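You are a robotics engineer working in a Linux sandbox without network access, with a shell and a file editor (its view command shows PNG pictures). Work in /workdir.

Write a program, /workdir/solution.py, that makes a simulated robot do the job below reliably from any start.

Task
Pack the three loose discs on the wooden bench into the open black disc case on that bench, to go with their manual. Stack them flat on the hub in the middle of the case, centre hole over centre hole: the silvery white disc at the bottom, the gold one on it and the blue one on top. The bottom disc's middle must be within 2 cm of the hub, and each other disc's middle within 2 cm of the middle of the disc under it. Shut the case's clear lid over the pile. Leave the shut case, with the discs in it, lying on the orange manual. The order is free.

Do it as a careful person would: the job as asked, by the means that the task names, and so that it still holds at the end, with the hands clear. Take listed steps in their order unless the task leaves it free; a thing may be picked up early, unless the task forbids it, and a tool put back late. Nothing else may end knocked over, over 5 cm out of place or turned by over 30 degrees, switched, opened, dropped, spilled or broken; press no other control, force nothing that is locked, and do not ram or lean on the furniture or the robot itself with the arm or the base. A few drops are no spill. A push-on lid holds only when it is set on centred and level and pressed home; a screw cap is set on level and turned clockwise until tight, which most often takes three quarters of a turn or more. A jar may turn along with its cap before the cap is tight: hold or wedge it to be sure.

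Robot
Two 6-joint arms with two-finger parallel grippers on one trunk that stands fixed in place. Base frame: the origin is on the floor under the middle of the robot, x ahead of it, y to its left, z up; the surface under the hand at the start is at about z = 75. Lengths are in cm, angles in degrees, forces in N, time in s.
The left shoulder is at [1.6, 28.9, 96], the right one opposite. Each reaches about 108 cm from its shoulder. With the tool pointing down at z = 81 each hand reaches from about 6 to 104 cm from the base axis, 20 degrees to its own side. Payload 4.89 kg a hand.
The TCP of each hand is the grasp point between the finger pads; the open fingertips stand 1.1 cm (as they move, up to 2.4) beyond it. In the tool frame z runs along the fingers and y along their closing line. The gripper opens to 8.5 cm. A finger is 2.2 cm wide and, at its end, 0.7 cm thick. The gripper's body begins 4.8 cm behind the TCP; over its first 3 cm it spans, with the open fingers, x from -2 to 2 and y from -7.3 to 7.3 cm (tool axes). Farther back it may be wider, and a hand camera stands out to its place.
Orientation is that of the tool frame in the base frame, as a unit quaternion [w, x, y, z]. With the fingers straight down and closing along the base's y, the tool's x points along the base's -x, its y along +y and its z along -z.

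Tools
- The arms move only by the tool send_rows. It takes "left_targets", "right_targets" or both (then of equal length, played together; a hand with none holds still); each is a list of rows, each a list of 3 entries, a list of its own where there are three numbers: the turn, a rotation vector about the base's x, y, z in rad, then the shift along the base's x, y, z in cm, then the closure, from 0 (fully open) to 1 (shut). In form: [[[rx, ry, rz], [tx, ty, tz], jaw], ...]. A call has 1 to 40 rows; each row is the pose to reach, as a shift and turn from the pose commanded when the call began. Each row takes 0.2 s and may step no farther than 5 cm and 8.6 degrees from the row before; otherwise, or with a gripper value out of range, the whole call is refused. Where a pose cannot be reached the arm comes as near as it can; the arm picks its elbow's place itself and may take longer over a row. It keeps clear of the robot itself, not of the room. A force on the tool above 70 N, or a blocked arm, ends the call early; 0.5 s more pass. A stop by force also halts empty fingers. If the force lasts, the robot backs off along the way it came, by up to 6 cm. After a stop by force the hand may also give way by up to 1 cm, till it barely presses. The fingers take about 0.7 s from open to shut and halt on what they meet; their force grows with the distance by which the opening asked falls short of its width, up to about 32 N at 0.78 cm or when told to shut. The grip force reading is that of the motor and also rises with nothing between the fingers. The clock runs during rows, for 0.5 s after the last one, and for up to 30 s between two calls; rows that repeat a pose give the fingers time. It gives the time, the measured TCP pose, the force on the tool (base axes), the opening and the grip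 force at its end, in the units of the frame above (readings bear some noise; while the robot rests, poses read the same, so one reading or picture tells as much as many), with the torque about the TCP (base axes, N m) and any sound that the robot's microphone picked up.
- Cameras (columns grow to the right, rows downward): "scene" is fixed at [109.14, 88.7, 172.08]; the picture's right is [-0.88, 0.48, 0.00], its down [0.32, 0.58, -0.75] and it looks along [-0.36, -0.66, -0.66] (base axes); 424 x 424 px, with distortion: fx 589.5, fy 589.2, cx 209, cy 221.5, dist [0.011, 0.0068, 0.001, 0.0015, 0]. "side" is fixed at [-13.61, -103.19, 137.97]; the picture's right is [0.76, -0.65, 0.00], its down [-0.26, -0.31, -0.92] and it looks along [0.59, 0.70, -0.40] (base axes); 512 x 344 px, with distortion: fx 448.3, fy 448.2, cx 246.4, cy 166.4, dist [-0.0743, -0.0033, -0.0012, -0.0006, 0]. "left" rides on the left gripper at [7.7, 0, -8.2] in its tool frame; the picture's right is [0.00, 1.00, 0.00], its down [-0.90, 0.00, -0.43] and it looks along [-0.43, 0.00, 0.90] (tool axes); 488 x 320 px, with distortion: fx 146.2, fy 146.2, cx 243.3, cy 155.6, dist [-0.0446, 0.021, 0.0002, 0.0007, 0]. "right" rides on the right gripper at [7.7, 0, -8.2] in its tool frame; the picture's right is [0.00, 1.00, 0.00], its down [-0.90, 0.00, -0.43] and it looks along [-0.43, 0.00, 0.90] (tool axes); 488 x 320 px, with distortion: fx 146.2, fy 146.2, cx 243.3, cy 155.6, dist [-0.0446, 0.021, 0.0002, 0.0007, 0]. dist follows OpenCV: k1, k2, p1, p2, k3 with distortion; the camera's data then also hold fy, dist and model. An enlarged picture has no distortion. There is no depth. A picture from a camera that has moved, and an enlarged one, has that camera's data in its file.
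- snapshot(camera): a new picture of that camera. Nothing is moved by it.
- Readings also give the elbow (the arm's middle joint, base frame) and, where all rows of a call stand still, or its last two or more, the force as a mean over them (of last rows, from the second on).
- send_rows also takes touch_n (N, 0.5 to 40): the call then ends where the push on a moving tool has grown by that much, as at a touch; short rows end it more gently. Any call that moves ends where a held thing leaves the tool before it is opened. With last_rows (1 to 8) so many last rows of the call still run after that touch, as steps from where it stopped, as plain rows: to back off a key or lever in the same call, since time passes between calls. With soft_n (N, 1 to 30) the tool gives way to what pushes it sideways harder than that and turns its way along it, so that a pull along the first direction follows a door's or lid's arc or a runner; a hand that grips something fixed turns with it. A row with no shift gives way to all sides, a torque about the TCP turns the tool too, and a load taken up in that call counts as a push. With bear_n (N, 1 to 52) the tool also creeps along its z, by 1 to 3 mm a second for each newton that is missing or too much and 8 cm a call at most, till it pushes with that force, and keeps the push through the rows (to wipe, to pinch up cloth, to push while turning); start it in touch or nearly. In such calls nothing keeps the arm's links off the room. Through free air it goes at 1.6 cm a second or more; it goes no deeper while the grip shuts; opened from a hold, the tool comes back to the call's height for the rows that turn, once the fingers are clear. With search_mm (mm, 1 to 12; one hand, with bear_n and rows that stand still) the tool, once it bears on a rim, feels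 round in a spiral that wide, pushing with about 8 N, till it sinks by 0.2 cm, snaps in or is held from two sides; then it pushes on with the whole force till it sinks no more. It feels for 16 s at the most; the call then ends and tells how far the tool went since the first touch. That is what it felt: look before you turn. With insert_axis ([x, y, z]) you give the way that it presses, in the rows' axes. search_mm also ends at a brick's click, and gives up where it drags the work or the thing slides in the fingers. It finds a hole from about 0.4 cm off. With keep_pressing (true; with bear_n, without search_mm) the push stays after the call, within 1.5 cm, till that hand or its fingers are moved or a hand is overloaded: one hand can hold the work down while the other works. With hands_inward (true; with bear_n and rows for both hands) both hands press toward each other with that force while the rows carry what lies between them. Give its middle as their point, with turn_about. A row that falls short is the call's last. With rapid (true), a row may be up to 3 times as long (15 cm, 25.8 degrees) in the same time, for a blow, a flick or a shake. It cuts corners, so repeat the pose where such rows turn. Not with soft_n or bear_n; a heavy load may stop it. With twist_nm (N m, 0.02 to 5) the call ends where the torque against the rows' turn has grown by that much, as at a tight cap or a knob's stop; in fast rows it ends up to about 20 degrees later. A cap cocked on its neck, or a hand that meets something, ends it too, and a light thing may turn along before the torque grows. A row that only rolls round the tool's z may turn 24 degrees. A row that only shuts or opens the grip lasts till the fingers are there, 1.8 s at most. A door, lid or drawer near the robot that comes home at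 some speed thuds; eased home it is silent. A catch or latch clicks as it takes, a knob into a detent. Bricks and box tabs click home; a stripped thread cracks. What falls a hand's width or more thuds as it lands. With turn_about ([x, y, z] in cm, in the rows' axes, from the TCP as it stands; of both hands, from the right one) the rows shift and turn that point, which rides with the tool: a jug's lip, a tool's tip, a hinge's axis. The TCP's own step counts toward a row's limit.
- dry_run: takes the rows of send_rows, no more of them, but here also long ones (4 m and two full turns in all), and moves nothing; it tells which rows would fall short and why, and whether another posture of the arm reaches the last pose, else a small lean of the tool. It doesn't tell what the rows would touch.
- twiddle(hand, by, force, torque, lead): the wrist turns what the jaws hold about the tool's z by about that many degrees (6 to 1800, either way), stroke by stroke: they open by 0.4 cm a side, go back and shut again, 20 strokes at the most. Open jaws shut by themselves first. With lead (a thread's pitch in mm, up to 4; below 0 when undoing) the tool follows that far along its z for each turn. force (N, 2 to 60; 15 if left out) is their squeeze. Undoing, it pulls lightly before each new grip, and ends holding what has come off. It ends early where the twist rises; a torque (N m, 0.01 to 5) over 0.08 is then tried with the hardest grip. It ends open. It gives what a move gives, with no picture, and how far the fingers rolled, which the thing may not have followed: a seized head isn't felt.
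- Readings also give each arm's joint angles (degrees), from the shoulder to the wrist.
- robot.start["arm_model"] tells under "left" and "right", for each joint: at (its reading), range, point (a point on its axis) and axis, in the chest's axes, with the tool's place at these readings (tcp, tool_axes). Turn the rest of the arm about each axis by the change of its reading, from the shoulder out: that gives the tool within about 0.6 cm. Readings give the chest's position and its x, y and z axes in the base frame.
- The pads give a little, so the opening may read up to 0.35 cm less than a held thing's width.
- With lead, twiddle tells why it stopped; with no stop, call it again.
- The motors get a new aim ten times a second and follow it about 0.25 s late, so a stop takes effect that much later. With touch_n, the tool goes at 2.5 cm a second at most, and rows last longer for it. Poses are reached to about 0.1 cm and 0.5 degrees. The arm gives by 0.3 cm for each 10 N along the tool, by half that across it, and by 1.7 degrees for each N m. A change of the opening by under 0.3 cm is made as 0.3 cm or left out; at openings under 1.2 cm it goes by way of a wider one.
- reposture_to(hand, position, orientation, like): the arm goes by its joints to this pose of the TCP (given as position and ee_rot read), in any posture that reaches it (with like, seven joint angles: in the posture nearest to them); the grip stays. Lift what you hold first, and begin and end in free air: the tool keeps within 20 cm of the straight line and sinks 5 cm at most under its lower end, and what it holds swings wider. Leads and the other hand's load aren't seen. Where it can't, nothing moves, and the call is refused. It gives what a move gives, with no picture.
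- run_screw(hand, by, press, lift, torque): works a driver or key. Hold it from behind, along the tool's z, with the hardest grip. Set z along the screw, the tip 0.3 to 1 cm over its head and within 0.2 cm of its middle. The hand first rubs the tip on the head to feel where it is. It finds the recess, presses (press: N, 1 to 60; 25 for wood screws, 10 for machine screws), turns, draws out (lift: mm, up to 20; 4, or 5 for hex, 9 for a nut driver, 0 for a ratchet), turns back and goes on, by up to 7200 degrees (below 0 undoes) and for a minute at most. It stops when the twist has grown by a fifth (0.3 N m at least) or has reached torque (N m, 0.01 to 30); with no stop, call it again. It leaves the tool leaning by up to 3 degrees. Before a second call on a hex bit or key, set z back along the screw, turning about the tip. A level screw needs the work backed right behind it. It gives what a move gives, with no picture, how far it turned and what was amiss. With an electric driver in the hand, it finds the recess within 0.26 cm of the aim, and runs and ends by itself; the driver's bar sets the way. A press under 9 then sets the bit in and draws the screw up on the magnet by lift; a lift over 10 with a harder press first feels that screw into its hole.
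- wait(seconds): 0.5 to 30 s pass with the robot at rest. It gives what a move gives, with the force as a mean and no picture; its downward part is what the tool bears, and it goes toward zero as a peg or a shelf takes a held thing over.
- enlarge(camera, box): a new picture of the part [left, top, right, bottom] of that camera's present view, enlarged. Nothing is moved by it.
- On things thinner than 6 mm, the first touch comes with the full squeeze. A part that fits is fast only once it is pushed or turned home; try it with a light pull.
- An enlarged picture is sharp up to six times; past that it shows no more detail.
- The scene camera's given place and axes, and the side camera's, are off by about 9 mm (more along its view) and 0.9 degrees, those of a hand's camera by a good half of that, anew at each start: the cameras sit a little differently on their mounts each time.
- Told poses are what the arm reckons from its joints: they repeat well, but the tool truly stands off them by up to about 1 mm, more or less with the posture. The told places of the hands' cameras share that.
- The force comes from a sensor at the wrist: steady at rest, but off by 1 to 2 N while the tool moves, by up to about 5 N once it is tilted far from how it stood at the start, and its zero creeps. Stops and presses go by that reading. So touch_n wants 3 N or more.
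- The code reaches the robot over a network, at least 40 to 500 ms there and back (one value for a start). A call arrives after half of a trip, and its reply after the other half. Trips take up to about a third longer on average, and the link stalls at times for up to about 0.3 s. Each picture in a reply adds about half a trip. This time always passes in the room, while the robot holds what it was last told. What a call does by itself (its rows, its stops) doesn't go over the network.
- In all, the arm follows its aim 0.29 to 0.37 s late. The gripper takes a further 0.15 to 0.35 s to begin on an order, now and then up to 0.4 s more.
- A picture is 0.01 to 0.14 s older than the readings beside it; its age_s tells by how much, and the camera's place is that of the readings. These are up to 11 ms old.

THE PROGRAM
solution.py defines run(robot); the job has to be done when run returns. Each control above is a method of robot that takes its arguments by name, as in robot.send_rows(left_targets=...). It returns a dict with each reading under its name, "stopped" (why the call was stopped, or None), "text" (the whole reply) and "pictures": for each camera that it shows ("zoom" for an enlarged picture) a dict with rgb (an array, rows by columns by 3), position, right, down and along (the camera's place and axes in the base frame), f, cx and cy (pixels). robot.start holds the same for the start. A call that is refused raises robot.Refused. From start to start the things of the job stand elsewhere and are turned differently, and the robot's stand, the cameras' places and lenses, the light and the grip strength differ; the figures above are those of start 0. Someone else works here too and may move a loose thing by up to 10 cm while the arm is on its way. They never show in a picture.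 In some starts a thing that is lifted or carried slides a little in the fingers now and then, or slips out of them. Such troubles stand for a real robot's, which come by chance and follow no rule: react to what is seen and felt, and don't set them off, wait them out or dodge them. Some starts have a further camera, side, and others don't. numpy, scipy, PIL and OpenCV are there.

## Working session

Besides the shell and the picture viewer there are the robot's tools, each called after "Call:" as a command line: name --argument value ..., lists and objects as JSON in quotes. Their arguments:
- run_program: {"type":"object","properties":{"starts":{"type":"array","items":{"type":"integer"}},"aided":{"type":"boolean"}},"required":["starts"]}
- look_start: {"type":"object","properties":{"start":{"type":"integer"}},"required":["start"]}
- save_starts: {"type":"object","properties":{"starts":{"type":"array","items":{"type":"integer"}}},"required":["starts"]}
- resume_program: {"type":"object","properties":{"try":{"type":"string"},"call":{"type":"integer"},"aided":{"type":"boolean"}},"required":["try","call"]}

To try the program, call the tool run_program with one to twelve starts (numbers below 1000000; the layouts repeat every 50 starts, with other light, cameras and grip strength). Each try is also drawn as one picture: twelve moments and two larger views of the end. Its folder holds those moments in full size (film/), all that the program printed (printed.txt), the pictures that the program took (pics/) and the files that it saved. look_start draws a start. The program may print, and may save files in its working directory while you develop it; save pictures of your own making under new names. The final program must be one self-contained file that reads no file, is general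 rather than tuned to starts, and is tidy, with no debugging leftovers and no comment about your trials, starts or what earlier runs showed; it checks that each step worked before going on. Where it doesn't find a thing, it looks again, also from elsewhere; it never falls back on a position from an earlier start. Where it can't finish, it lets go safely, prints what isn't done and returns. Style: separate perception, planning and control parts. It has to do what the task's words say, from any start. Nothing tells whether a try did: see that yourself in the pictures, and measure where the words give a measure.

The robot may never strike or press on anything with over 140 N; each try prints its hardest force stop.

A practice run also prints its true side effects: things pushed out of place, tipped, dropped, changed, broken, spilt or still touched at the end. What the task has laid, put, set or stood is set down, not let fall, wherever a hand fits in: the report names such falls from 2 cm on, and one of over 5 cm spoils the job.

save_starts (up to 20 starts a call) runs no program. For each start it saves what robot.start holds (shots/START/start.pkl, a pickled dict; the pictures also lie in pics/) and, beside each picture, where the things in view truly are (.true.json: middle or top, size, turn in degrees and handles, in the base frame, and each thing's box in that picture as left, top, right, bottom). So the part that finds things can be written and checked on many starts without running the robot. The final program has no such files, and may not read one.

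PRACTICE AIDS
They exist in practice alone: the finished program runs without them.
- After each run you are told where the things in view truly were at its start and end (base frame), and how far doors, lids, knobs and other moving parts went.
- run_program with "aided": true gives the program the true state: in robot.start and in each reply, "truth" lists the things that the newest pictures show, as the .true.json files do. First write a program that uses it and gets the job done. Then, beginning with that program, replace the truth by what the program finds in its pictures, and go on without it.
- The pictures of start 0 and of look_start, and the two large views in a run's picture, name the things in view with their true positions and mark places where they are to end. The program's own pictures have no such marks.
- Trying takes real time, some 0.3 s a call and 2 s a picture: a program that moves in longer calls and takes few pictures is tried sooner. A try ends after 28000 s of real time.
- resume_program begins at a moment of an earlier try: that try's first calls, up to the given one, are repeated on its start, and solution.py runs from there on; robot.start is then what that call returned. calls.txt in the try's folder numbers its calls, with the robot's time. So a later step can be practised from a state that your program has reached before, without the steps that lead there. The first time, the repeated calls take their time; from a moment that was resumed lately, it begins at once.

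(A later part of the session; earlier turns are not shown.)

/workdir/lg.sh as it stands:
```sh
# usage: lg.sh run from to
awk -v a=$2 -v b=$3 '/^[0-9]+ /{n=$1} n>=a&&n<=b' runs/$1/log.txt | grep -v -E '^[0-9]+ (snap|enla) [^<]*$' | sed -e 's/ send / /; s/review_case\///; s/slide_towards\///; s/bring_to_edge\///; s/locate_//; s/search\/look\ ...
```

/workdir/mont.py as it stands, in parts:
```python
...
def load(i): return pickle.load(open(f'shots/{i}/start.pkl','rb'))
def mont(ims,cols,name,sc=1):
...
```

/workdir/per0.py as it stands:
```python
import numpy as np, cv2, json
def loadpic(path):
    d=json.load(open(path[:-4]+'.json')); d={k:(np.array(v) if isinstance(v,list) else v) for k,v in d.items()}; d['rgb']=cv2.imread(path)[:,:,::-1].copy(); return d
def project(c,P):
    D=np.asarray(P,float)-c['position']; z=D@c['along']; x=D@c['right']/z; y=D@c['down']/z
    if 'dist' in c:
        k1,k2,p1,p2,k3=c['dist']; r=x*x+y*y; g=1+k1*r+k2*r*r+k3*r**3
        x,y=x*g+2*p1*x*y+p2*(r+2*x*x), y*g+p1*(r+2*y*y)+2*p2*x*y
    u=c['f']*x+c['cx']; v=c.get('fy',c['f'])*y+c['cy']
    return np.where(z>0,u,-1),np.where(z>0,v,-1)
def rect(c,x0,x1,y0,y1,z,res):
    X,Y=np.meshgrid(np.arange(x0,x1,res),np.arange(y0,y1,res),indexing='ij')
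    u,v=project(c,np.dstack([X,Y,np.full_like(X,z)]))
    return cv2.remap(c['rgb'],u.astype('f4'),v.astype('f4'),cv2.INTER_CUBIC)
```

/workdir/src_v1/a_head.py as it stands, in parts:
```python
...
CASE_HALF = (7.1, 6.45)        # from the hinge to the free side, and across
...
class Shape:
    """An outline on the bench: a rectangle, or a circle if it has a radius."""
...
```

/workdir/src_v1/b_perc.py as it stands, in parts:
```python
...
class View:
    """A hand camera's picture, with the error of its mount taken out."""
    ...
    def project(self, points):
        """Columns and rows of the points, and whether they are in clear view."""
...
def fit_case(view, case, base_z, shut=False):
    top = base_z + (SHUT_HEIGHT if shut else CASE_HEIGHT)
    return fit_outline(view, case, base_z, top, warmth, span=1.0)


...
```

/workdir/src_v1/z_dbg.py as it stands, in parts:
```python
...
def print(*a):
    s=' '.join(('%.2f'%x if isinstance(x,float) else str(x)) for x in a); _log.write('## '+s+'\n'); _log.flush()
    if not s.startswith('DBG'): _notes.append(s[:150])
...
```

```bash
cd /workdir; bash lg.sh 013_start105 30 190 | grep -E ' r n' | cut -c1-100; python3 -c "
import pickle,glob
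f=sorted(glob.glob('shots/*/start.pkl'))[0]; s=pickle.load(open(f,'rb')); import pprint; pprint.pprint(s['arm_model']['right'],width=200,compact=True)"
```

```text
30 pack/presser/use/park/fly t63 r n17 p[59.49,-45.02,104.77] w8.51 <C ([68.5,-13.9,75.4],175)>
35 pack/level_hand/fly t77 r n9 p[50.03,-24.98,108.0] w8.51
36 repo pack/level_hand/reposture t80 r n0 p[41.97,-14.96,102.0] w8.51
37 pack/level_hand t84 r n13 p[55.64,-28.04,75.58] w2.11
46 pack/carry_disc/stand_before/shift t104 r n12 p[55.91,1.57,75.16] w2.11
48 pack/carry_disc/pinch/shift t106 r n6 p[58.49,4.13,75.12] w2.11
49 pack/carry_disc/pinch/set_jaw t109 r n3 p[58.49,4.13,75.12] w0.11
50 pack/carry_disc/shift t110 r n4 p[58.52,4.15,76.63] w0.11 <S ([64.3,5.7,76.6],-109)>
54 pack/carry_disc/shift t117 r n11 p[58.36,-15.12,76.66] w0.11 <S ([64.2,-13.5,76.6],-109)>
56 pack/carry_disc/shift t120 r n4 p[58.35,-15.1,75.95] w0.11 <S ([64.1,-13.5,75.9],-109)>
57 pack/carry_disc/let_go/set_jaw t122 r n3 p[58.35,-15.1,75.95] w1.66
58 pack/carry_disc/let_go/shift t124 r n6 p[55.83,-17.69,75.96] w1.66
59 pack/presser/use/park/stand_before/shift t126 r n6 p[55.57,-28.07,75.57] w1.66
84 pack/carry_disc/stand_before/shift t177 r n17 p[55.72,16.54,75.16] w2.07
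86 pack/carry_disc/pinch/shift t180 r n5 p[58.34,18.99,75.12] w2.07
87 pack/carry_disc/pinch/set_jaw t182 r n3 p[58.35,18.98,75.12] w0.11
88 pack/carry_disc/shift t183 r n4 p[58.35,18.97,76.64] w0.11 <G ([64.1,20.6,76.6],84)>
92 pack/carry_disc/shift t193 r n19 p[58.36,-15.17,76.69] w0.11 <G ([64.1,-13.5,76.6],84)>
94 pack/carry_disc/shift t195 r n4 p[58.51,-15.21,75.89] w0.11 <G ([64.3,-13.5,75.9],84)>
95 pack/carry_disc/let_go/set_jaw t197 r n3 p[58.5,-15.21,75.89] w1.66
96 pack/carry_disc/let_go/shift t199 r n6 p[55.95,-17.74,75.93] w1.66
97 pack/presser/use/park/stand_before/shift t201 r n6 p[55.59,-28.11,75.56] w1.66
122 pack/carry_disc/stand_before/shift t251 r n22 p[55.84,31.57,75.16] w2.07
125 pack/carry_disc/pinch/shift t256 r n6 p[58.51,34.09,75.14] w2.07
126 pack/carry_disc/pinch/set_jaw t258 r n3 p[58.51,34.09,75.15] w0.11 <B ([64.2,35.7,75.1],-107.0,1
127 pack/carry_disc/shift t260 r n4 p[58.52,34.08,76.67] w0.11 <B ([64.2,35.7,76.6],-107.0,1)>
131 pack/carry_disc/shift t271 r n26 p[58.49,-15.11,76.65] w0.11 <B ([64.2,-13.5,76.6],-106.0,1)>
133 pack/carry_disc/shift t274 r n4 p[58.46,-15.18,75.97] w0.11 <B ([64.2,-13.5,75.9],-107.0,1)>
134 pack/carry_disc/let_go/set_jaw t275 r n3 p[58.46,-15.18,75.97] w1.66 <B ([64.2,-13.5,75.9],-107)
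135 pack/carry_disc/let_go/shift t278 r n6 p[55.9,-17.73,75.92] w1.66
136 pack/presser/use/park/stand_before/shift t280 r n6 p[55.61,-28.02,75.64] w1.66
162 shelve/carry_case/stand_before/shift t328 r n4 p[55.62,-22.52,75.65] w3.0
167 shelve/carry_case/pinch/shift t333 r n6 p[58.24,-20.01,75.54] w3.0
168 shelve/carry_case/pinch/set_jaw t335 r n3 p[58.24,-20.01,75.53] w1.04 <B ([64.6,-14.1,75.8],-102
169 shelve/carry_case/shift t337 r n6 p[58.26,-20.04,77.85] w1.04 <S ([64.8,-14.1,77.7],-105)> <G ([
170 shelve/carry_case/shift t340 r n17 p[57.02,-40.06,77.91] w1.04 <S ([63.6,-34.1,77.8],-105)> <G (
171 clear_hands/dtt t342 r n10 p[57.05,-40.04,77.7] w1.04 TOUCH <S ([63.6,-34.1,77.6],-106)> <G ([63
172 clear_hands/let_go/set_jaw t344 r n3 p[56.93,-40.07,77.7] w2.96 <S ([63.5,-34.1,76.4],-105.0,8)>
173 clear_hands/let_go/shift t346 r n6 p[54.37,-42.63,77.72] w2.96
185 shelve/slide_case/presser/use/shift t368 r n7 p[54.4,-42.69,100.02] w2.96
186 repo shelve/slide_case/presser/use/reposture t371 r n0 p[55.0,-44.95,100.02] w2.96
187 shelve/slide_case/touch/fly t377 r n19 p[63.26,-35.29,78.36] w8.51
188 shelve/slide_case/touch/dtt t378 r n7 p[63.27,-35.28,78.37] w8.51 TOUCH
190 clear_hands/rise t380 r n6 p[63.18,-35.27,94.91] w8.51
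{'at': [-1.1, 2.72, 0.0, 93.84, 96.35, 90.04, -1.27],
 'axis': [[0.0, 0.0, 1.0], [0.0192, 0.9998, 0.0], [0.0, 0.0, 0.0], [0.0192, 0.9998, 0.0], [-0.0192, -0.9998, 0.0], [-0.9998, 0.0192, 0.0037], [-0.0037, -0.0007, -1.0]],
 'point': [[6.0, -42.0, 0.0], [6.27, -28.2, 0.0], [6.27, -28.2, 0.0], [8.03, -41.34, 42.45], [46.97, -42.09, 37.97], [47.21, -29.39, 37.97], [57.17, -29.59, 27.93]],
 'range': [[-170.0, 170.0], [-95.0, 112.0], [0.0, 0.0], [2.0, 164.0], [-66.0, 273.0], [-170.0, 170.0], [-175.0, 175.0]],
 'slides': [False, False, False, False, False, False, False],
 'tcp': [57.12, -29.6, 13.73],
 'tool_axes': [[-1.0, -0.0029, 0.0037], [-0.0029, 1.0, -0.0007], [-0.0037, -0.0007, -1.0]]}
```

```bash
cd /workdir; grep "DBG manual" runs/013_start105/log.txt | cut -c1-200; F=1 bash lg.sh 013_start108 100 107 | cut -c1-150; F=1 bash lg.sh 013_start105 165 171 | cut -c1-110
cat > solution.py <<'E'
import numpy as np
def run(robot):
    s=robot.start
    for k in s:
        if any(w in k for w in ('joint','elbow','position','ee_rot','axes')): print(k,s[k])
    r=robot.dry_run(right_targets=[[[0,0,0],[0,-2*k,-0.06*k],0.8] for k in range(1,7)]); print(r['text'][:600])
    r=robot.send_rows(right_targets=[[[0,0,0],[0,-2*k,-0.06*k],0.8] for k in range(1,7)]); print(r['text'][:1100])
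E
```

```text
## DBG manual [ 65.42 -44.67] (array([ 65.52, -44.79]), 0.6770833333333334)
## DBG manual [ 65.42 -44.67] (array([ 65.52, -44.73]), 0.71875)
100 pack/carry_disc/shift t187 r n22 p[48.07,-15.79,76.64] F[4.7,5.2,-0.1] w0.17 <G ([53.9,-14.2,76.7],77)>
102 pack/carry_disc/shift t188 r n4 p[48.13,-15.89,75.98] F[6.2,5.2,0.3] w0.17 <G ([53.9,-14.2,76.0],77)>
103 pack/carry_disc/let_go/set_jaw t190 r n3 p[48.13,-15.89,75.98] F[6.3,5.1,0.3] w1.68 <G ([53.9,-14.2,75.9],77)>
104 pack/carry_disc/let_go/shift t192 r n6 p[45.62,-18.45,76.0] F[6.0,4.4,0.4] w1.68
105 pack/presser/use/park/stand_before/shift t194 r n6 p[45.57,-26.84,75.57] F[5.1,4.4,0.0] w1.68
## While trying to pack the gold disc: the right hand didn't get there (out of reach)
106 pack/presser/use/park/stand_before/shift t195 r n3 p[45.57,-26.88,75.56] F[5.4,4.0,0.2] w1.68 STOP stopped in row 2 (ri.. body); the commanded pos
## While trying to pack the gold disc: the right hand didn't get there (stopped in row 2 (right hand): the arm was blocked (arm near the robot's body)
107 pack/presser/use/park/stand_before/shift t196 r n3 p[45.57,-26.86,75.56] F[4.8,4.0,0.8] w1.68 STOP stopped in row 1 (ri.. body); the commanded pos
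## While trying to pack the gold disc: the right hand didn't get there (stopped in row 1 (right hand): the arm was blocked (arm near the robot's body)
## DBG hinge 5.43 3 True [0.01 0.02] -0.08 0.75
## DBG manual [ 65.42 -44.67] (array([ 65.52, -44.79]), 0.6770833333333334)
167 shelve/carry_case/pinch/shift t333 r n6 p[58.24,-20.01,75.54] F[-1.8,-1.1,1.5] w3.0
168 shelve/carry_case/pinch/set_jaw t335 r n3 p[58.24,-20.01,75.53] F[-1.6,-0.8,1.5] w1.04 <B ([64.6,-14.1,75.
## DBG thickness 1.04
169 shelve/carry_case/shift t337 r n6 p[58.26,-20.04,77.85] F[-1.8,-0.7,0.3] w1.04 <S ([64.8,-14.1,77.7],-105)
170 shelve/carry_case/shift t340 r n17 p[57.02,-40.06,77.91] F[-1.6,-0.3,0.7] w1.04 <S ([63.6,-34.1,77.8],-105
## While trying to lay the case on the manual: the right hand didn't get there (out of reach)
171 clear_hands/dtt t342 r n10 p[57.05,-40.04,77.7] F[-2.3,-0.5,0.6] w1.04 TOUCH <S ([63.6,-34.1,77.6],-106)> 
```

Call:
resume_program --try "013_start108" --call 104

```text
start 108: the program ran to its end; ended at 194 s after 2 calls; force stops 0; side effects: none; picture: runs/014_start108/film.png
truly, at the start (base frame, cm): blank silver disc middle [59.6, 5.4, 75.1], turned 83.0 degrees; silver disc case top [60.5, -19.9, 75.4], turned 148.0 degrees; blank gold disc middle [69.5, 27.9, 75.1], turned 74.0 degrees; library disc middle [67.1, 44.5, 75.1], turned -169.0 degrees; silver disc case lid middle [66.7, -24.5, 82.6], turned to 100.0 degrees (shut 0.0, open 120.0); silver disc case middle [60.9, -20.2, 75.4], turned 143.0 degrees; manual middle [55.7, -40.0, 75.8], turned -90.0 degrees; rechargeable battery middle [81.0, -27.5, 75.7], turned -85.0 degrees; battery charger middle [84.7, -36.0, 76.4], turned -90.0 degrees; rechargeable battery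 middle [85.0, -27.5, 75.7], turned -97.0 degrees; top c piano key middle [84.2, -17.3, 78.0], turned to -0.0 degrees (shut 0.0, open 4.0); high b piano key middle [83.8, -15.2, 78.0], turned to -0.0 degrees (shut 0.0, open 4.0); metronome arm middle [94.0, -47.5, 88.5], turned to 0.0 degrees (shut 0.0, open 35.0); high a piano key middle [83.2, -12.9, 78.0], turned to -0.0 degrees (shut 0.0, open 4.0); high a sharp piano key middle [86.6, -14.0, 78.6], turned to -0.0 degrees (shut 0.0, open 4.0); high g piano key middle [83.2, -10.7, 78.0], turned to -0.0 degrees (shut 0.0, open 4.0)
truly, at the end (base frame, cm): blank silver disc middle [57.8, -14.4, 75.5], turned 82.0 degrees; silver disc case top [57.8, -14.4, 75.4], turned -176.0 degrees; blank gold disc middle [53.9, -14.2, 75.9], turned 77.0 degrees; library disc middle [67.1, 44.5, 75.1], turned -169.0 degrees; silver disc case lid middle [65.5, -14.6, 82.6], turned to 100.1 degrees (shut 0.0, open 120.0); silver disc case middle [58.3, -14.4, 75.4], turned 179.0 degrees; manual middle [55.7, -40.0, 75.8], turned -90.0 degrees; high a piano key middle [83.2, -12.9, 78.0], turned to -0.0 degrees (shut 0.0, open 4.0); high g piano key middle [83.2, -10.7, 78.0], turned to -0.0 degrees (shut 0.0, open 4.0); high b piano key middle [83.8, -15.2, 78.0], turned to -0.0 degrees (shut 0.0, open 4.0); top c piano key middle [84.2, -17.3, 78.0], turned to -0.0 degrees (shut 0.0, open 4.0); high f piano key middle [83.8, -8.4, 78.0], turned to -0.0 degrees (shut 0.0, open 4.0); high e piano key middle [83.8, -6.5, 78.0], turned to -0.0 degrees (shut 0.0, open 4.0); high d piano key middle [83.2, -4.2, 78.0], turned to -0.0 degrees (shut 0.0, open 4.0); high a sharp piano key middle [86.6, -14.0, 78.6], turned to -0.0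 degrees (shut 0.0, open 4.0); high g sharp piano key middle [86.6, -11.8, 78.6], turned to -0.0 degrees (shut 0.0, open 4.0)
truly, parts that move: silver disc case lid turns from 0 (shut) to 120 (open) degrees: 100 at the start, 100 to 100.1 on the way, 100.1 at the end; top c piano key turns from 0 (shut) to 4 (open) degrees: -0 at the start, -0 to -0 on the way, -0 at the end; high b piano key turns from 0 (shut) to 4 (open) degrees: -0 at the start, -0 to -0 on the way, -0 at the end; metronome arm turns from 0 (shut) to 35 (open) degrees: 0 at the start, 0 to 0 on the way, 0 at the end; high a piano key turns from 0 (shut) to 4 (open) degrees: -0 at the start, -0 to -0 on the way, -0 at the end; high a sharp piano key turns from 0 (shut) to 4 (open) degrees: -0 at the start, -0 to -0 on the way, -0 at the end; high g piano key turns from 0 (shut) to 4 (open) degrees: -0 at the start, -0 to -0 on the way, -0 at the end; tape stop key slides from 0 (shut) to 4 (open) mm: -0 at the start, -0 to -0 on the way, -0 at the end
left_position [61.11, -14.33, 94.96]
left_ee_rot [0.003, 0.003, 1.0, 0.0]
left_joint angles [35.9, 43.3, 0.0, 58.3, 101.8, 90.2, 35.6]
left_elbow [29.19, 24.41, 126.9]
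right_position [45.59, -18.44, 76.01]
right_ee_rot [0.273, 0.274, 0.652, 0.652]
right_joint angles [-18.7, 51.2, 0.0, 149.8, 110.8, -26.8, -90.0]
right_elbow [37.6, -52.01, 122.61]
right joints allow a turn about the tool's z of [260.0, -80.0]
chest position [0.0, 0.0, 96.0]
chest axes [[1.0, 0.0, 0.0], [0.0, 1.0, 0.0], [0.0, 0.0, 1.0]]
right hand would fall short: row 6 (row 6: the arm would meet the robot's body; short by 1.9 cm and 0.0 degrees; no clear posture reaches the last pose from here; it does with the tool turned by [-7.0, 8.0, 11.0] degrees about the base axes)
time: 194.1
left_position: [61.07, -14.4, 94.96]
left_ee_rot: [0.003, 0.003, 1.0, 0.0]
left_wrist_force: [-0.2, -0.4, 0.5]
left_moment: [0.01, -0.01, -0.02]
left_width: 8.5
left_grip_force: 0.1
left_joint angles: [35.9, 43.2, 0.0, 58.3, 101.8, 90.2, 35.5]
left_elbow: [29.21, 24.3, 127.01]
right_position: [45.56, -26.11, 75.72]
right_ee_rot: [0.274, 0.275, 0.652, 0.651]
right_wrist_force: [5.3, 3.2, 0.3]
right_moment: [-0.04, 0.08, 0.15]
right_width: 1.68
right_grip_force: 0.0
right_joint angles: [-39.4, 53.0, 0.0, 151.0, 113.1, -6.3, -90.9]
right_elbow: [32.6, -63.01, 121.61]
right hand out of reach, approached as far as the arm can: row 6 (row 6: the arm would meet the robot's body; short by 1.9 cm and 0.0 degrees)
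right joints allow a turn about the tool's z of: [270.0, -80.0]
chest position: [-0.01, -0.09, 96.0]
chest axes: [[1.0, -0.0004, 0.0001], [0.0004, 1.0, 0.0008], [-0.0001, -0.0008, 1.0]]
stops so far: 1
stopped in row 6 (right hand): the arm was blocked (arm near the robot's body); the commanded pose is now the measured one
```

```bash
cd /workdir; echo 102; W=150 bash lg.sh 013_start102 24 33 | grep -v DBG; echo 107; grep -n "0.21 0.36" runs/013_start107/log.txt | cut -c1-20;  grep -B4 -A4 "0.21 0.36" runs/013_start107/log.txt | sed 's/ F\[[^]]*\]//; s/pack.bring_to_edge.//' | cut -c1-170; echo 109; W=150 bash lg.sh 013_start109 92 104| grep -v DBG;  W=150 bash lg.sh 013_start109 142 149| grep -v DBG
```

```text
102
24 pack/presser/use/park/fly t42 r n13 p[54.75,-44.99,105.01] w8.51
25 pack/case/look t47 l n19 p[69.86,-10.34,95.0] w8.51
28 pack/station_case/slide_case/touch/fly t50 l n9 p[66.35,-10.57,77.56] w8.51 <C ([69.6,-17.2,75.4],-147)>
29 pack/station_case/slide_case/touch/dtt t52 l n7 p[66.4,-10.66,76.45] w8.51 TOUCH <C ([69.6,-17.3,75.4],-147)>
## While trying to pack the silver disc: the case has moved
31 clear_hands/rise t54 l n6 p[66.33,-10.64,94.95] w8.51
32 pack/case/look t56 l n5 p[69.91,-10.45,94.98] w8.51
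107
162:## DBG disc surf
137 snap locate_disc/search/look/snapshot
138 send slide_towards/slide_disc/touch/fly t237 l n9 p[69.02,44.17,78.53] w3.35 <B ([70.2,50.4,75.1],15.0,0)>
139 send slide_towards/slide_disc/touch/descend_to_touch t239 l n7 p[69.03,44.17,77.44] w3.35 TOUCH
140 snap slide_towards/slide_disc/snapshot
## DBG disc surface 75.12 0.21 0.36 [ 0.54 -0.12]
141 send slide_towards/slide_disc/drag t245 l n25 p[59.91,36.01,77.43] w3.4 <B ([62.5,42.9,75.1],9.0,0)>
142 send locate_disc/search/look/fly t247 l n9 p[62.02,35.26,94.8] w8.53 <B ([62.4,42.9,75.1],9.0,0)>
143 snap locate_disc/search/look/snapshot
144 send locate_disc/search/look/fly t249 l n7 p[65.39,42.98,95.06] w8.53
109
92 pack/disc/look t208 l n11 p[72.61,17.38,95.05] w8.52
94 pack/slide_disc/touch/fly t213 l n9 p[69.87,17.34,78.53] w3.44
95 pack/slide_disc/touch/dtt t215 l n7 p[69.85,17.34,77.54] w3.44 TOUCH
97 pack/slide_disc/drag t219 l n14 p[64.58,16.12,77.51] w3.48 <G ([64.7,16.2,75.1],-2)>
98 pack/disc/look t222 l n9 p[66.98,15.97,94.78] w8.52
100 pack/carry_disc/stand_before/shift t227 r n16 p[56.39,11.97,75.18] w2.08
101 pack/carry_disc/disc/look t229 l n5 p[67.7,16.14,94.96] w8.52
## While trying to pack the gold disc: the gold disc has moved
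103 pack/presser/use/park/stand_before/shift t234 r n16 p[55.71,-28.22,75.57] w2.08
104 pack/case/look t237 l n11 p[71.09,-13.94,95.01] w8.52
142 pack/disc/look t309 l n17 p[78.55,34.9,95.08] w8.52
144 pack/slide_disc/touch/fly t313 l n9 p[76.28,35.03,78.5] w3.36 <B ([79.7,32.1,75.1],133)>
145 pack/slide_disc/touch/dtt t315 l n7 p[76.25,35.02,77.55] w3.4 TOUCH
## While trying to pack the blue disc: the blue disc has moved
147 clear_hands/rise t318 l n6 p[76.22,35.03,95.02] w3.36
148 pack/case/look t323 l n17 p[71.13,-14.04,94.95] w8.52
```

```bash
cd /workdir; cat tp.py; grep -n "def loadpic" -A10 per0.py; cat mont.py; ls runs/013_start107/pics | wc -l; ls runs/013_start107/pics | sed -n '40,60p' | tr '\n' ' '; grep -h "DBG hinge" runs/013_*/log.txt | awk '{k=$5" "$6; n[k]++; s[k]=s[k]" "$4"/"$NF} END{for(k in n) print k":"s[k]}' | cut -c1-700
```

```text
import pickle,sys,time,numpy as np
exec(open('/workdir/src/a_head.py').read()+open('/workdir/src/b_perc.py').read())
np.set_printoptions(precision=2,suppress=True,linewidth=200)
N={'silver':'blank silver disc','gold':'blank gold disc','blue':'library disc'}
2:def loadpic(path):
3-    d=json.load(open(path[:-4]+'.json')); d={k:(np.array(v) if isinstance(v,list) else v) for k,v in d.items()}; d['rgb']=cv2.imread(path)[:,:,::-1].copy(); return d
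4-def project(c,P):
5-    D=np.asarray(P,float)-c['position']; z=D@c['along']; x=D@c['right']/z; y=D@c['down']/z
6-    if 'dist' in c:
7-        k1,k2,p1,p2,k3=c['dist']; r=x*x+y*y; g=1+k1*r+k2*r*r+k3*r**3
8-        x,y=x*g+2*p1*x*y+p2*(r+2*x*x), y*g+p1*(r+2*y*y)+2*p2*x*y
9-    u=c['f']*x+c['cx']; v=c.get('fy',c['f'])*y+c['cy']
10-    return np.where(z>0,u,-1),np.where(z>0,v,-1)
11-def rect(c,x0,x1,y0,y1,z,res):
12-    X,Y=np.meshgrid(np.arange(x0,x1,res),np.arange(y0,y1,res),indexing='ij')
import pickle,sys,numpy as np,cv2
def load(i): return pickle.load(open(f'shots/{i}/start.pkl','rb'))
def mont(ims,cols,name,sc=1):
    h=max(i.shape[0] for i in ims); w=max(i.shape[1] for i in ims)
    rows=(len(ims)+cols-1)//cols
    M=np.zeros((rows*h,cols*w,3),np.uint8)
    for k,i in enumerate(ims):
        M[k//cols*h:k//cols*h+i.shape[0],k%cols*w:k%cols*w+i.shape[1]]=i
    if sc!=1: M=cv2.resize(M,None,fx=sc,fy=sc,interpolation=cv2.INTER_CUBIC)
    cv2.imwrite(name,M[:,:,::-1])
192
040_left.png 041_zoom.json 041_zoom.png 050_left.json 050_left.png 053_left.json 053_left.png 057_left.json 057_left.png 061_left.json 061_left.png 065_left.json 065_left.png 067_left.json 067_left.png 073_left.json 073_left.png 074_zoom.json 074_zoom.png 077_left.json 077_left.png 3 True: 4.40/0.79 4.11/0.71 4.47/0.77 3.96/0.85 4.31/0.76 5.48/0.73 5.38/0.75 5.49/0.73 4.96/0.88 5.55/0.85 5.42/0.81 5.66/0.76 5.43/0.75 4.31/0.52 4.54/0.55 4.70/0.61 4.44/0.62 5.00/0.65 4.54/0.61 4.59/0.60 5.41/0.84 6.07/0.74 5.98/0.73 5.29/0.83 4.14/0.80 4.40/0.68 4.44/0.68 3.95/0.88 4.41/0.81 5.35/0.71 5.38/0.68 4.89/0.69 3.97/0.77 3.67/0.82 4.79/0.80 4.88/0.74 5.21/0.69 3.10/0.89 3.24/0.86
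0 False: 4.67/0.89 4.76/0.89 5.13/0.90 4.94/0.82 4.61/0.69 4.56/0.82 2.83/0.82 5.97/0.92 6.18/0.86 6.32/0.92 5.77/0.91 6.09/0.93 6.08/0.94 6.41/0.95 5.91/0.90 6.36/0.94 6.07/0.94 6.30/0.92 6.01/0.90 6.16/0.93 4.14/0.94 5.19/0.89 5.35/0.82 6.48/0.62 5.49/0.83 3.46/0.97 5.98/0.93 6.12/0.95 8.23/0.68 5.57/0.89 4.37/0.99 5.96/0.86 6.02/0.84 4.28/0.67 5.54/0.93 4.68/0.99 5.56/0.74 5.02/0.83 6.06/0.61 5.86/0.79 5.28/0.93 5.73/0.85 6.19/0.81 7.13/0.64 5.66/0.80 2.99/0.94 3.57/0.98 5.47/0.89 5.60/0.89 5.38/0.65 5.54/0.84
3 False: 4.54/0.81 5.52/0.94 6.06/0.92 4.91/0.80 5.08/0.78 5.63/0.89
1 False: 4.57/0.81 4.63/0.85 3.13/0.58 4.89/0.74 5.52/0.82 5.63/0.88 7.79/0.56 5.54/0.71 5.58/0.83 5.79/0.90 7.67/0.62 5.97/0.73 5.44/0.89 5.50/0.86 7.33/0.61 4.80/0.70 5.77/0.73 5.84/0.84 5.54/0.71 7.13/0.57 6.07/0.68 5.50/0.81 5.51/0.77 5.56/0.85 5.64/0.84 5.94/0.84 1.90/0.56 6.27/0.78
2 False: 4.88/0.70 4.96/0.71 3.80/0.51 4.37/0.75 5.52/0.74 5.80/0.77 3.46/0.61 5.37/0.85 5.98/0.71 5.82/0.77 7.64/0.60 6.00/0.92 5.82/0.67 5.71/0.68 4.39/0.61 4.95/0.80 5.81/0.70 5.72/0.64 3.14/0.54 5.41/0.83 6.27/0.77 5.74/0.77 5.94/0.77 3.88/0.57 5.53/0.86
```

```bash
cd /workdir; awk '/^[0-9]+ /{n=$1} n>=99&&n<=106' runs/013_start107/log.txt | sed 's/ F\[[^]]*\]//' | cut -c1-150; awk '/^[0-9]+ /{n=$1} n>=108&&n<=113' runs/013_start102/log.txt | sed 's/ F\[[^]]*\]//' | cut -c1-150
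```

```text
99 snap pack/carry_disc/snapshot <G ([58.8,-13.3,76.6],-77.0,0)>
100 send pack/carry_disc/shift t180 r n5 p[53.17,-16.77,75.93] w0.12 <G ([58.8,-14.2,75.9],-77.0,0)>
101 send pack/carry_disc/let_go/set_jaw t181 r n3 p[53.17,-16.77,75.93] w1.68
102 send pack/carry_disc/let_go/shift t183 r n6 p[50.58,-19.28,75.94] w1.68
103 send pack/review_case/presser/use/park/stand_before/shift t185 r n6 p[50.7,-28.41,75.59] w1.68
104 snap pack/review_case/locate_case/search/look/snapshot
105 enla pack/review_case/locate_case/close_up
106 send pack/review_case/locate_case/look/fly t189 l n13 p[65.44,-11.4,95.0] w8.53
108 send pack/carry_disc/shift t196 r n4 p[53.26,-15.98,75.98] w0.13 <G ([58.9,-14.3,76.0],-158.0,0)>
109 send pack/carry_disc/let_go/set_jaw t198 r n3 p[53.25,-15.98,75.88] w1.67 <G ([58.9,-14.3,75.9],-158.0,0)>
110 send pack/carry_disc/let_go/shift t200 r n6 p[50.72,-18.48,75.98] w1.67
111 send pack/review_case/presser/use/park/stand_before/shift t202 r n6 p[50.66,-28.39,75.59] w1.67
112 snap pack/review_case/locate_case/search/look/snapshot
113 send pack/review_case/locate_case/search/look/fly t205 l n11 p[67.83,10.0,104.99] w8.51
```

```bash
cd /workdir; cat > t5.py <<'E'
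from tp import *
import json,cv2,glob
from mont import mont
def loadpic(path):
    d=json.load(open(path[:-4]+'.json')); d={k:(np.array(v) if isinstance(v,list) else v) for k,v in d.items()}; d['rgb']=cv2.imread(path)[:,:,::-1].copy(); return d
def draw(v,fit,sc=1):
    im=cv2.resize(v.rgb.astype(np.uint8),None,fx=sc,fy=sc,interpolation=cv2.INTER_CUBIC)
    c,r,_=v.project(fit.points)
    for a,b in zip(c,r): cv2.circle(im,(int((a+.5)*sc),int((b+.5)*sc)),2,(255,0,0),-1)
    return im
if __name__=='__main__':
    ims=[]
    for run,n,c in (('013_start107',104,(63.1,-14.2)),('013_start102',112,(63.1,-14.2))):
        for f in sorted(glob.glob(f'runs/{run}/pics/*.png')):
            k=int(f.split('/')[-1][:3])
            if n<=k<=n+2:
                v=View(loadpic(f),np.zeros(6)); fit=fit_case(v,Shape(np.array(c),180,CASE_HALF),75.)
                print(f,fit.support,fit.growth,fit.shape.centre,fit.shape.yaw)
                if 'zoom' in f: ims.append(cv2.resize(draw(v,fit),(500,500)))
                else: ims.append(draw(v,fit,3)[60:560,480:980])
    mont(ims[:4],4,'m.png')
E
python3 t5.py
```

```text
runs/013_start107/pics/106_left.png 0.0 0.0 [ 63.1 -14.2] 180.0
runs/013_start102/pics/113_left.png 0.6145833333333334 -0.1465040045555566 [ 63.25 -14.62] 179.83343733943568
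```

View /workdir/m.png

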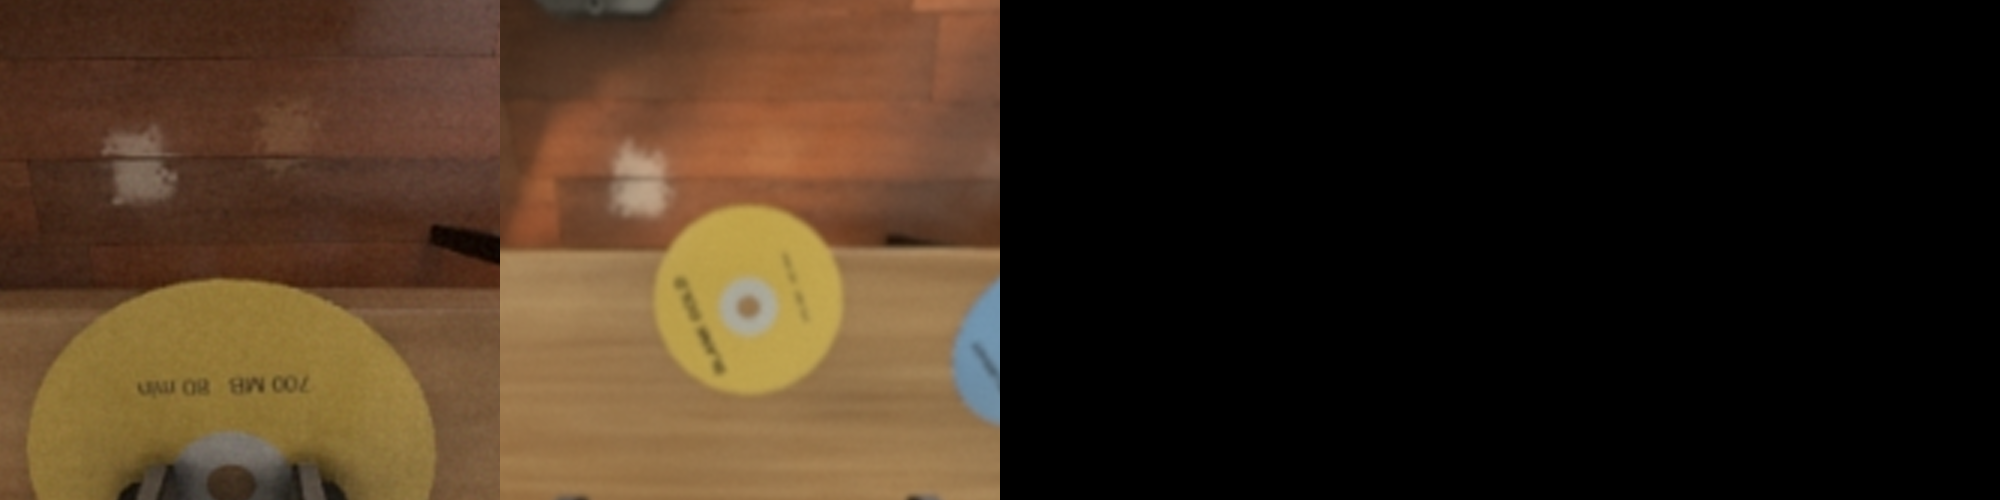

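```bash
cd /workdir; cat > ds.py <<'E'
from t5 import *
import re
def items(run):
    pics=[f for f in sorted(glob.glob(f'runs/{run}/pics/*.png')) if not f.split('/')[-1].startswith('000')]
    T={}; out=[]; k=0
    for l in open(f'runs/{run}/log.txt'):
        if not l[0].isdigit(): continue
        for m in re.finditer(r'<(\w) (\(.*?\)|-?\d+)>',l): T[m[1]]=eval(m[2])
        w=l.split()
        if w[1] in('snap','enla'):
            if k<len(pics): out.append((int(w[0]),w[2] if len(w)>2 else '',pics[k],dict(T)))
            k+=1
    assert k==len(pics),(k,len(pics))
    return out
if __name__=='__main__':
    ims=[]
    for run,n in (('013_start107',104),('013_start102',112)):
        for k,who,f,T in items(run):
            if n<=k<=n+1 :
                v=View(loadpic(f),np.zeros(6)); fit=fit_case(v,Shape(np.array(T['C'][0][:2]),T['C'][1],CASE_HALF),75.)
                print(f,T['C'],fit.support,fit.growth,fit.shape.centre,fit.shape.yaw)
                if 'zoom' in f: ims.append(cv2.resize(draw(v,fit),(500,500)))
                else: ims.append(draw(v,fit,3)[60:560,480:980])
    mont(ims[:3],3,'m.png')
E
python3 ds.py
```

```text
runs/013_start107/pics/127_left.png ([63.2, -14.3, 75.4], 179.0, 0) 0.5208333333333334 -0.31719565564100083 [ 62.92 -14.7 ] 178.87106904770593
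runs/013_start107/pics/128_zoom.png ([63.2, -14.3, 75.4], 179.0, 0) 0.75 -0.15522032424288335 [ 62.98 -14.74] 179.6048221888155
runs/013_start102/pics/139_left.png ([63.2, -14.2, 75.4], -179.0, 0) 0.5729166666666666 -0.35860873783412855 [ 63.55 -14.4 ] -179.2527931212132
```

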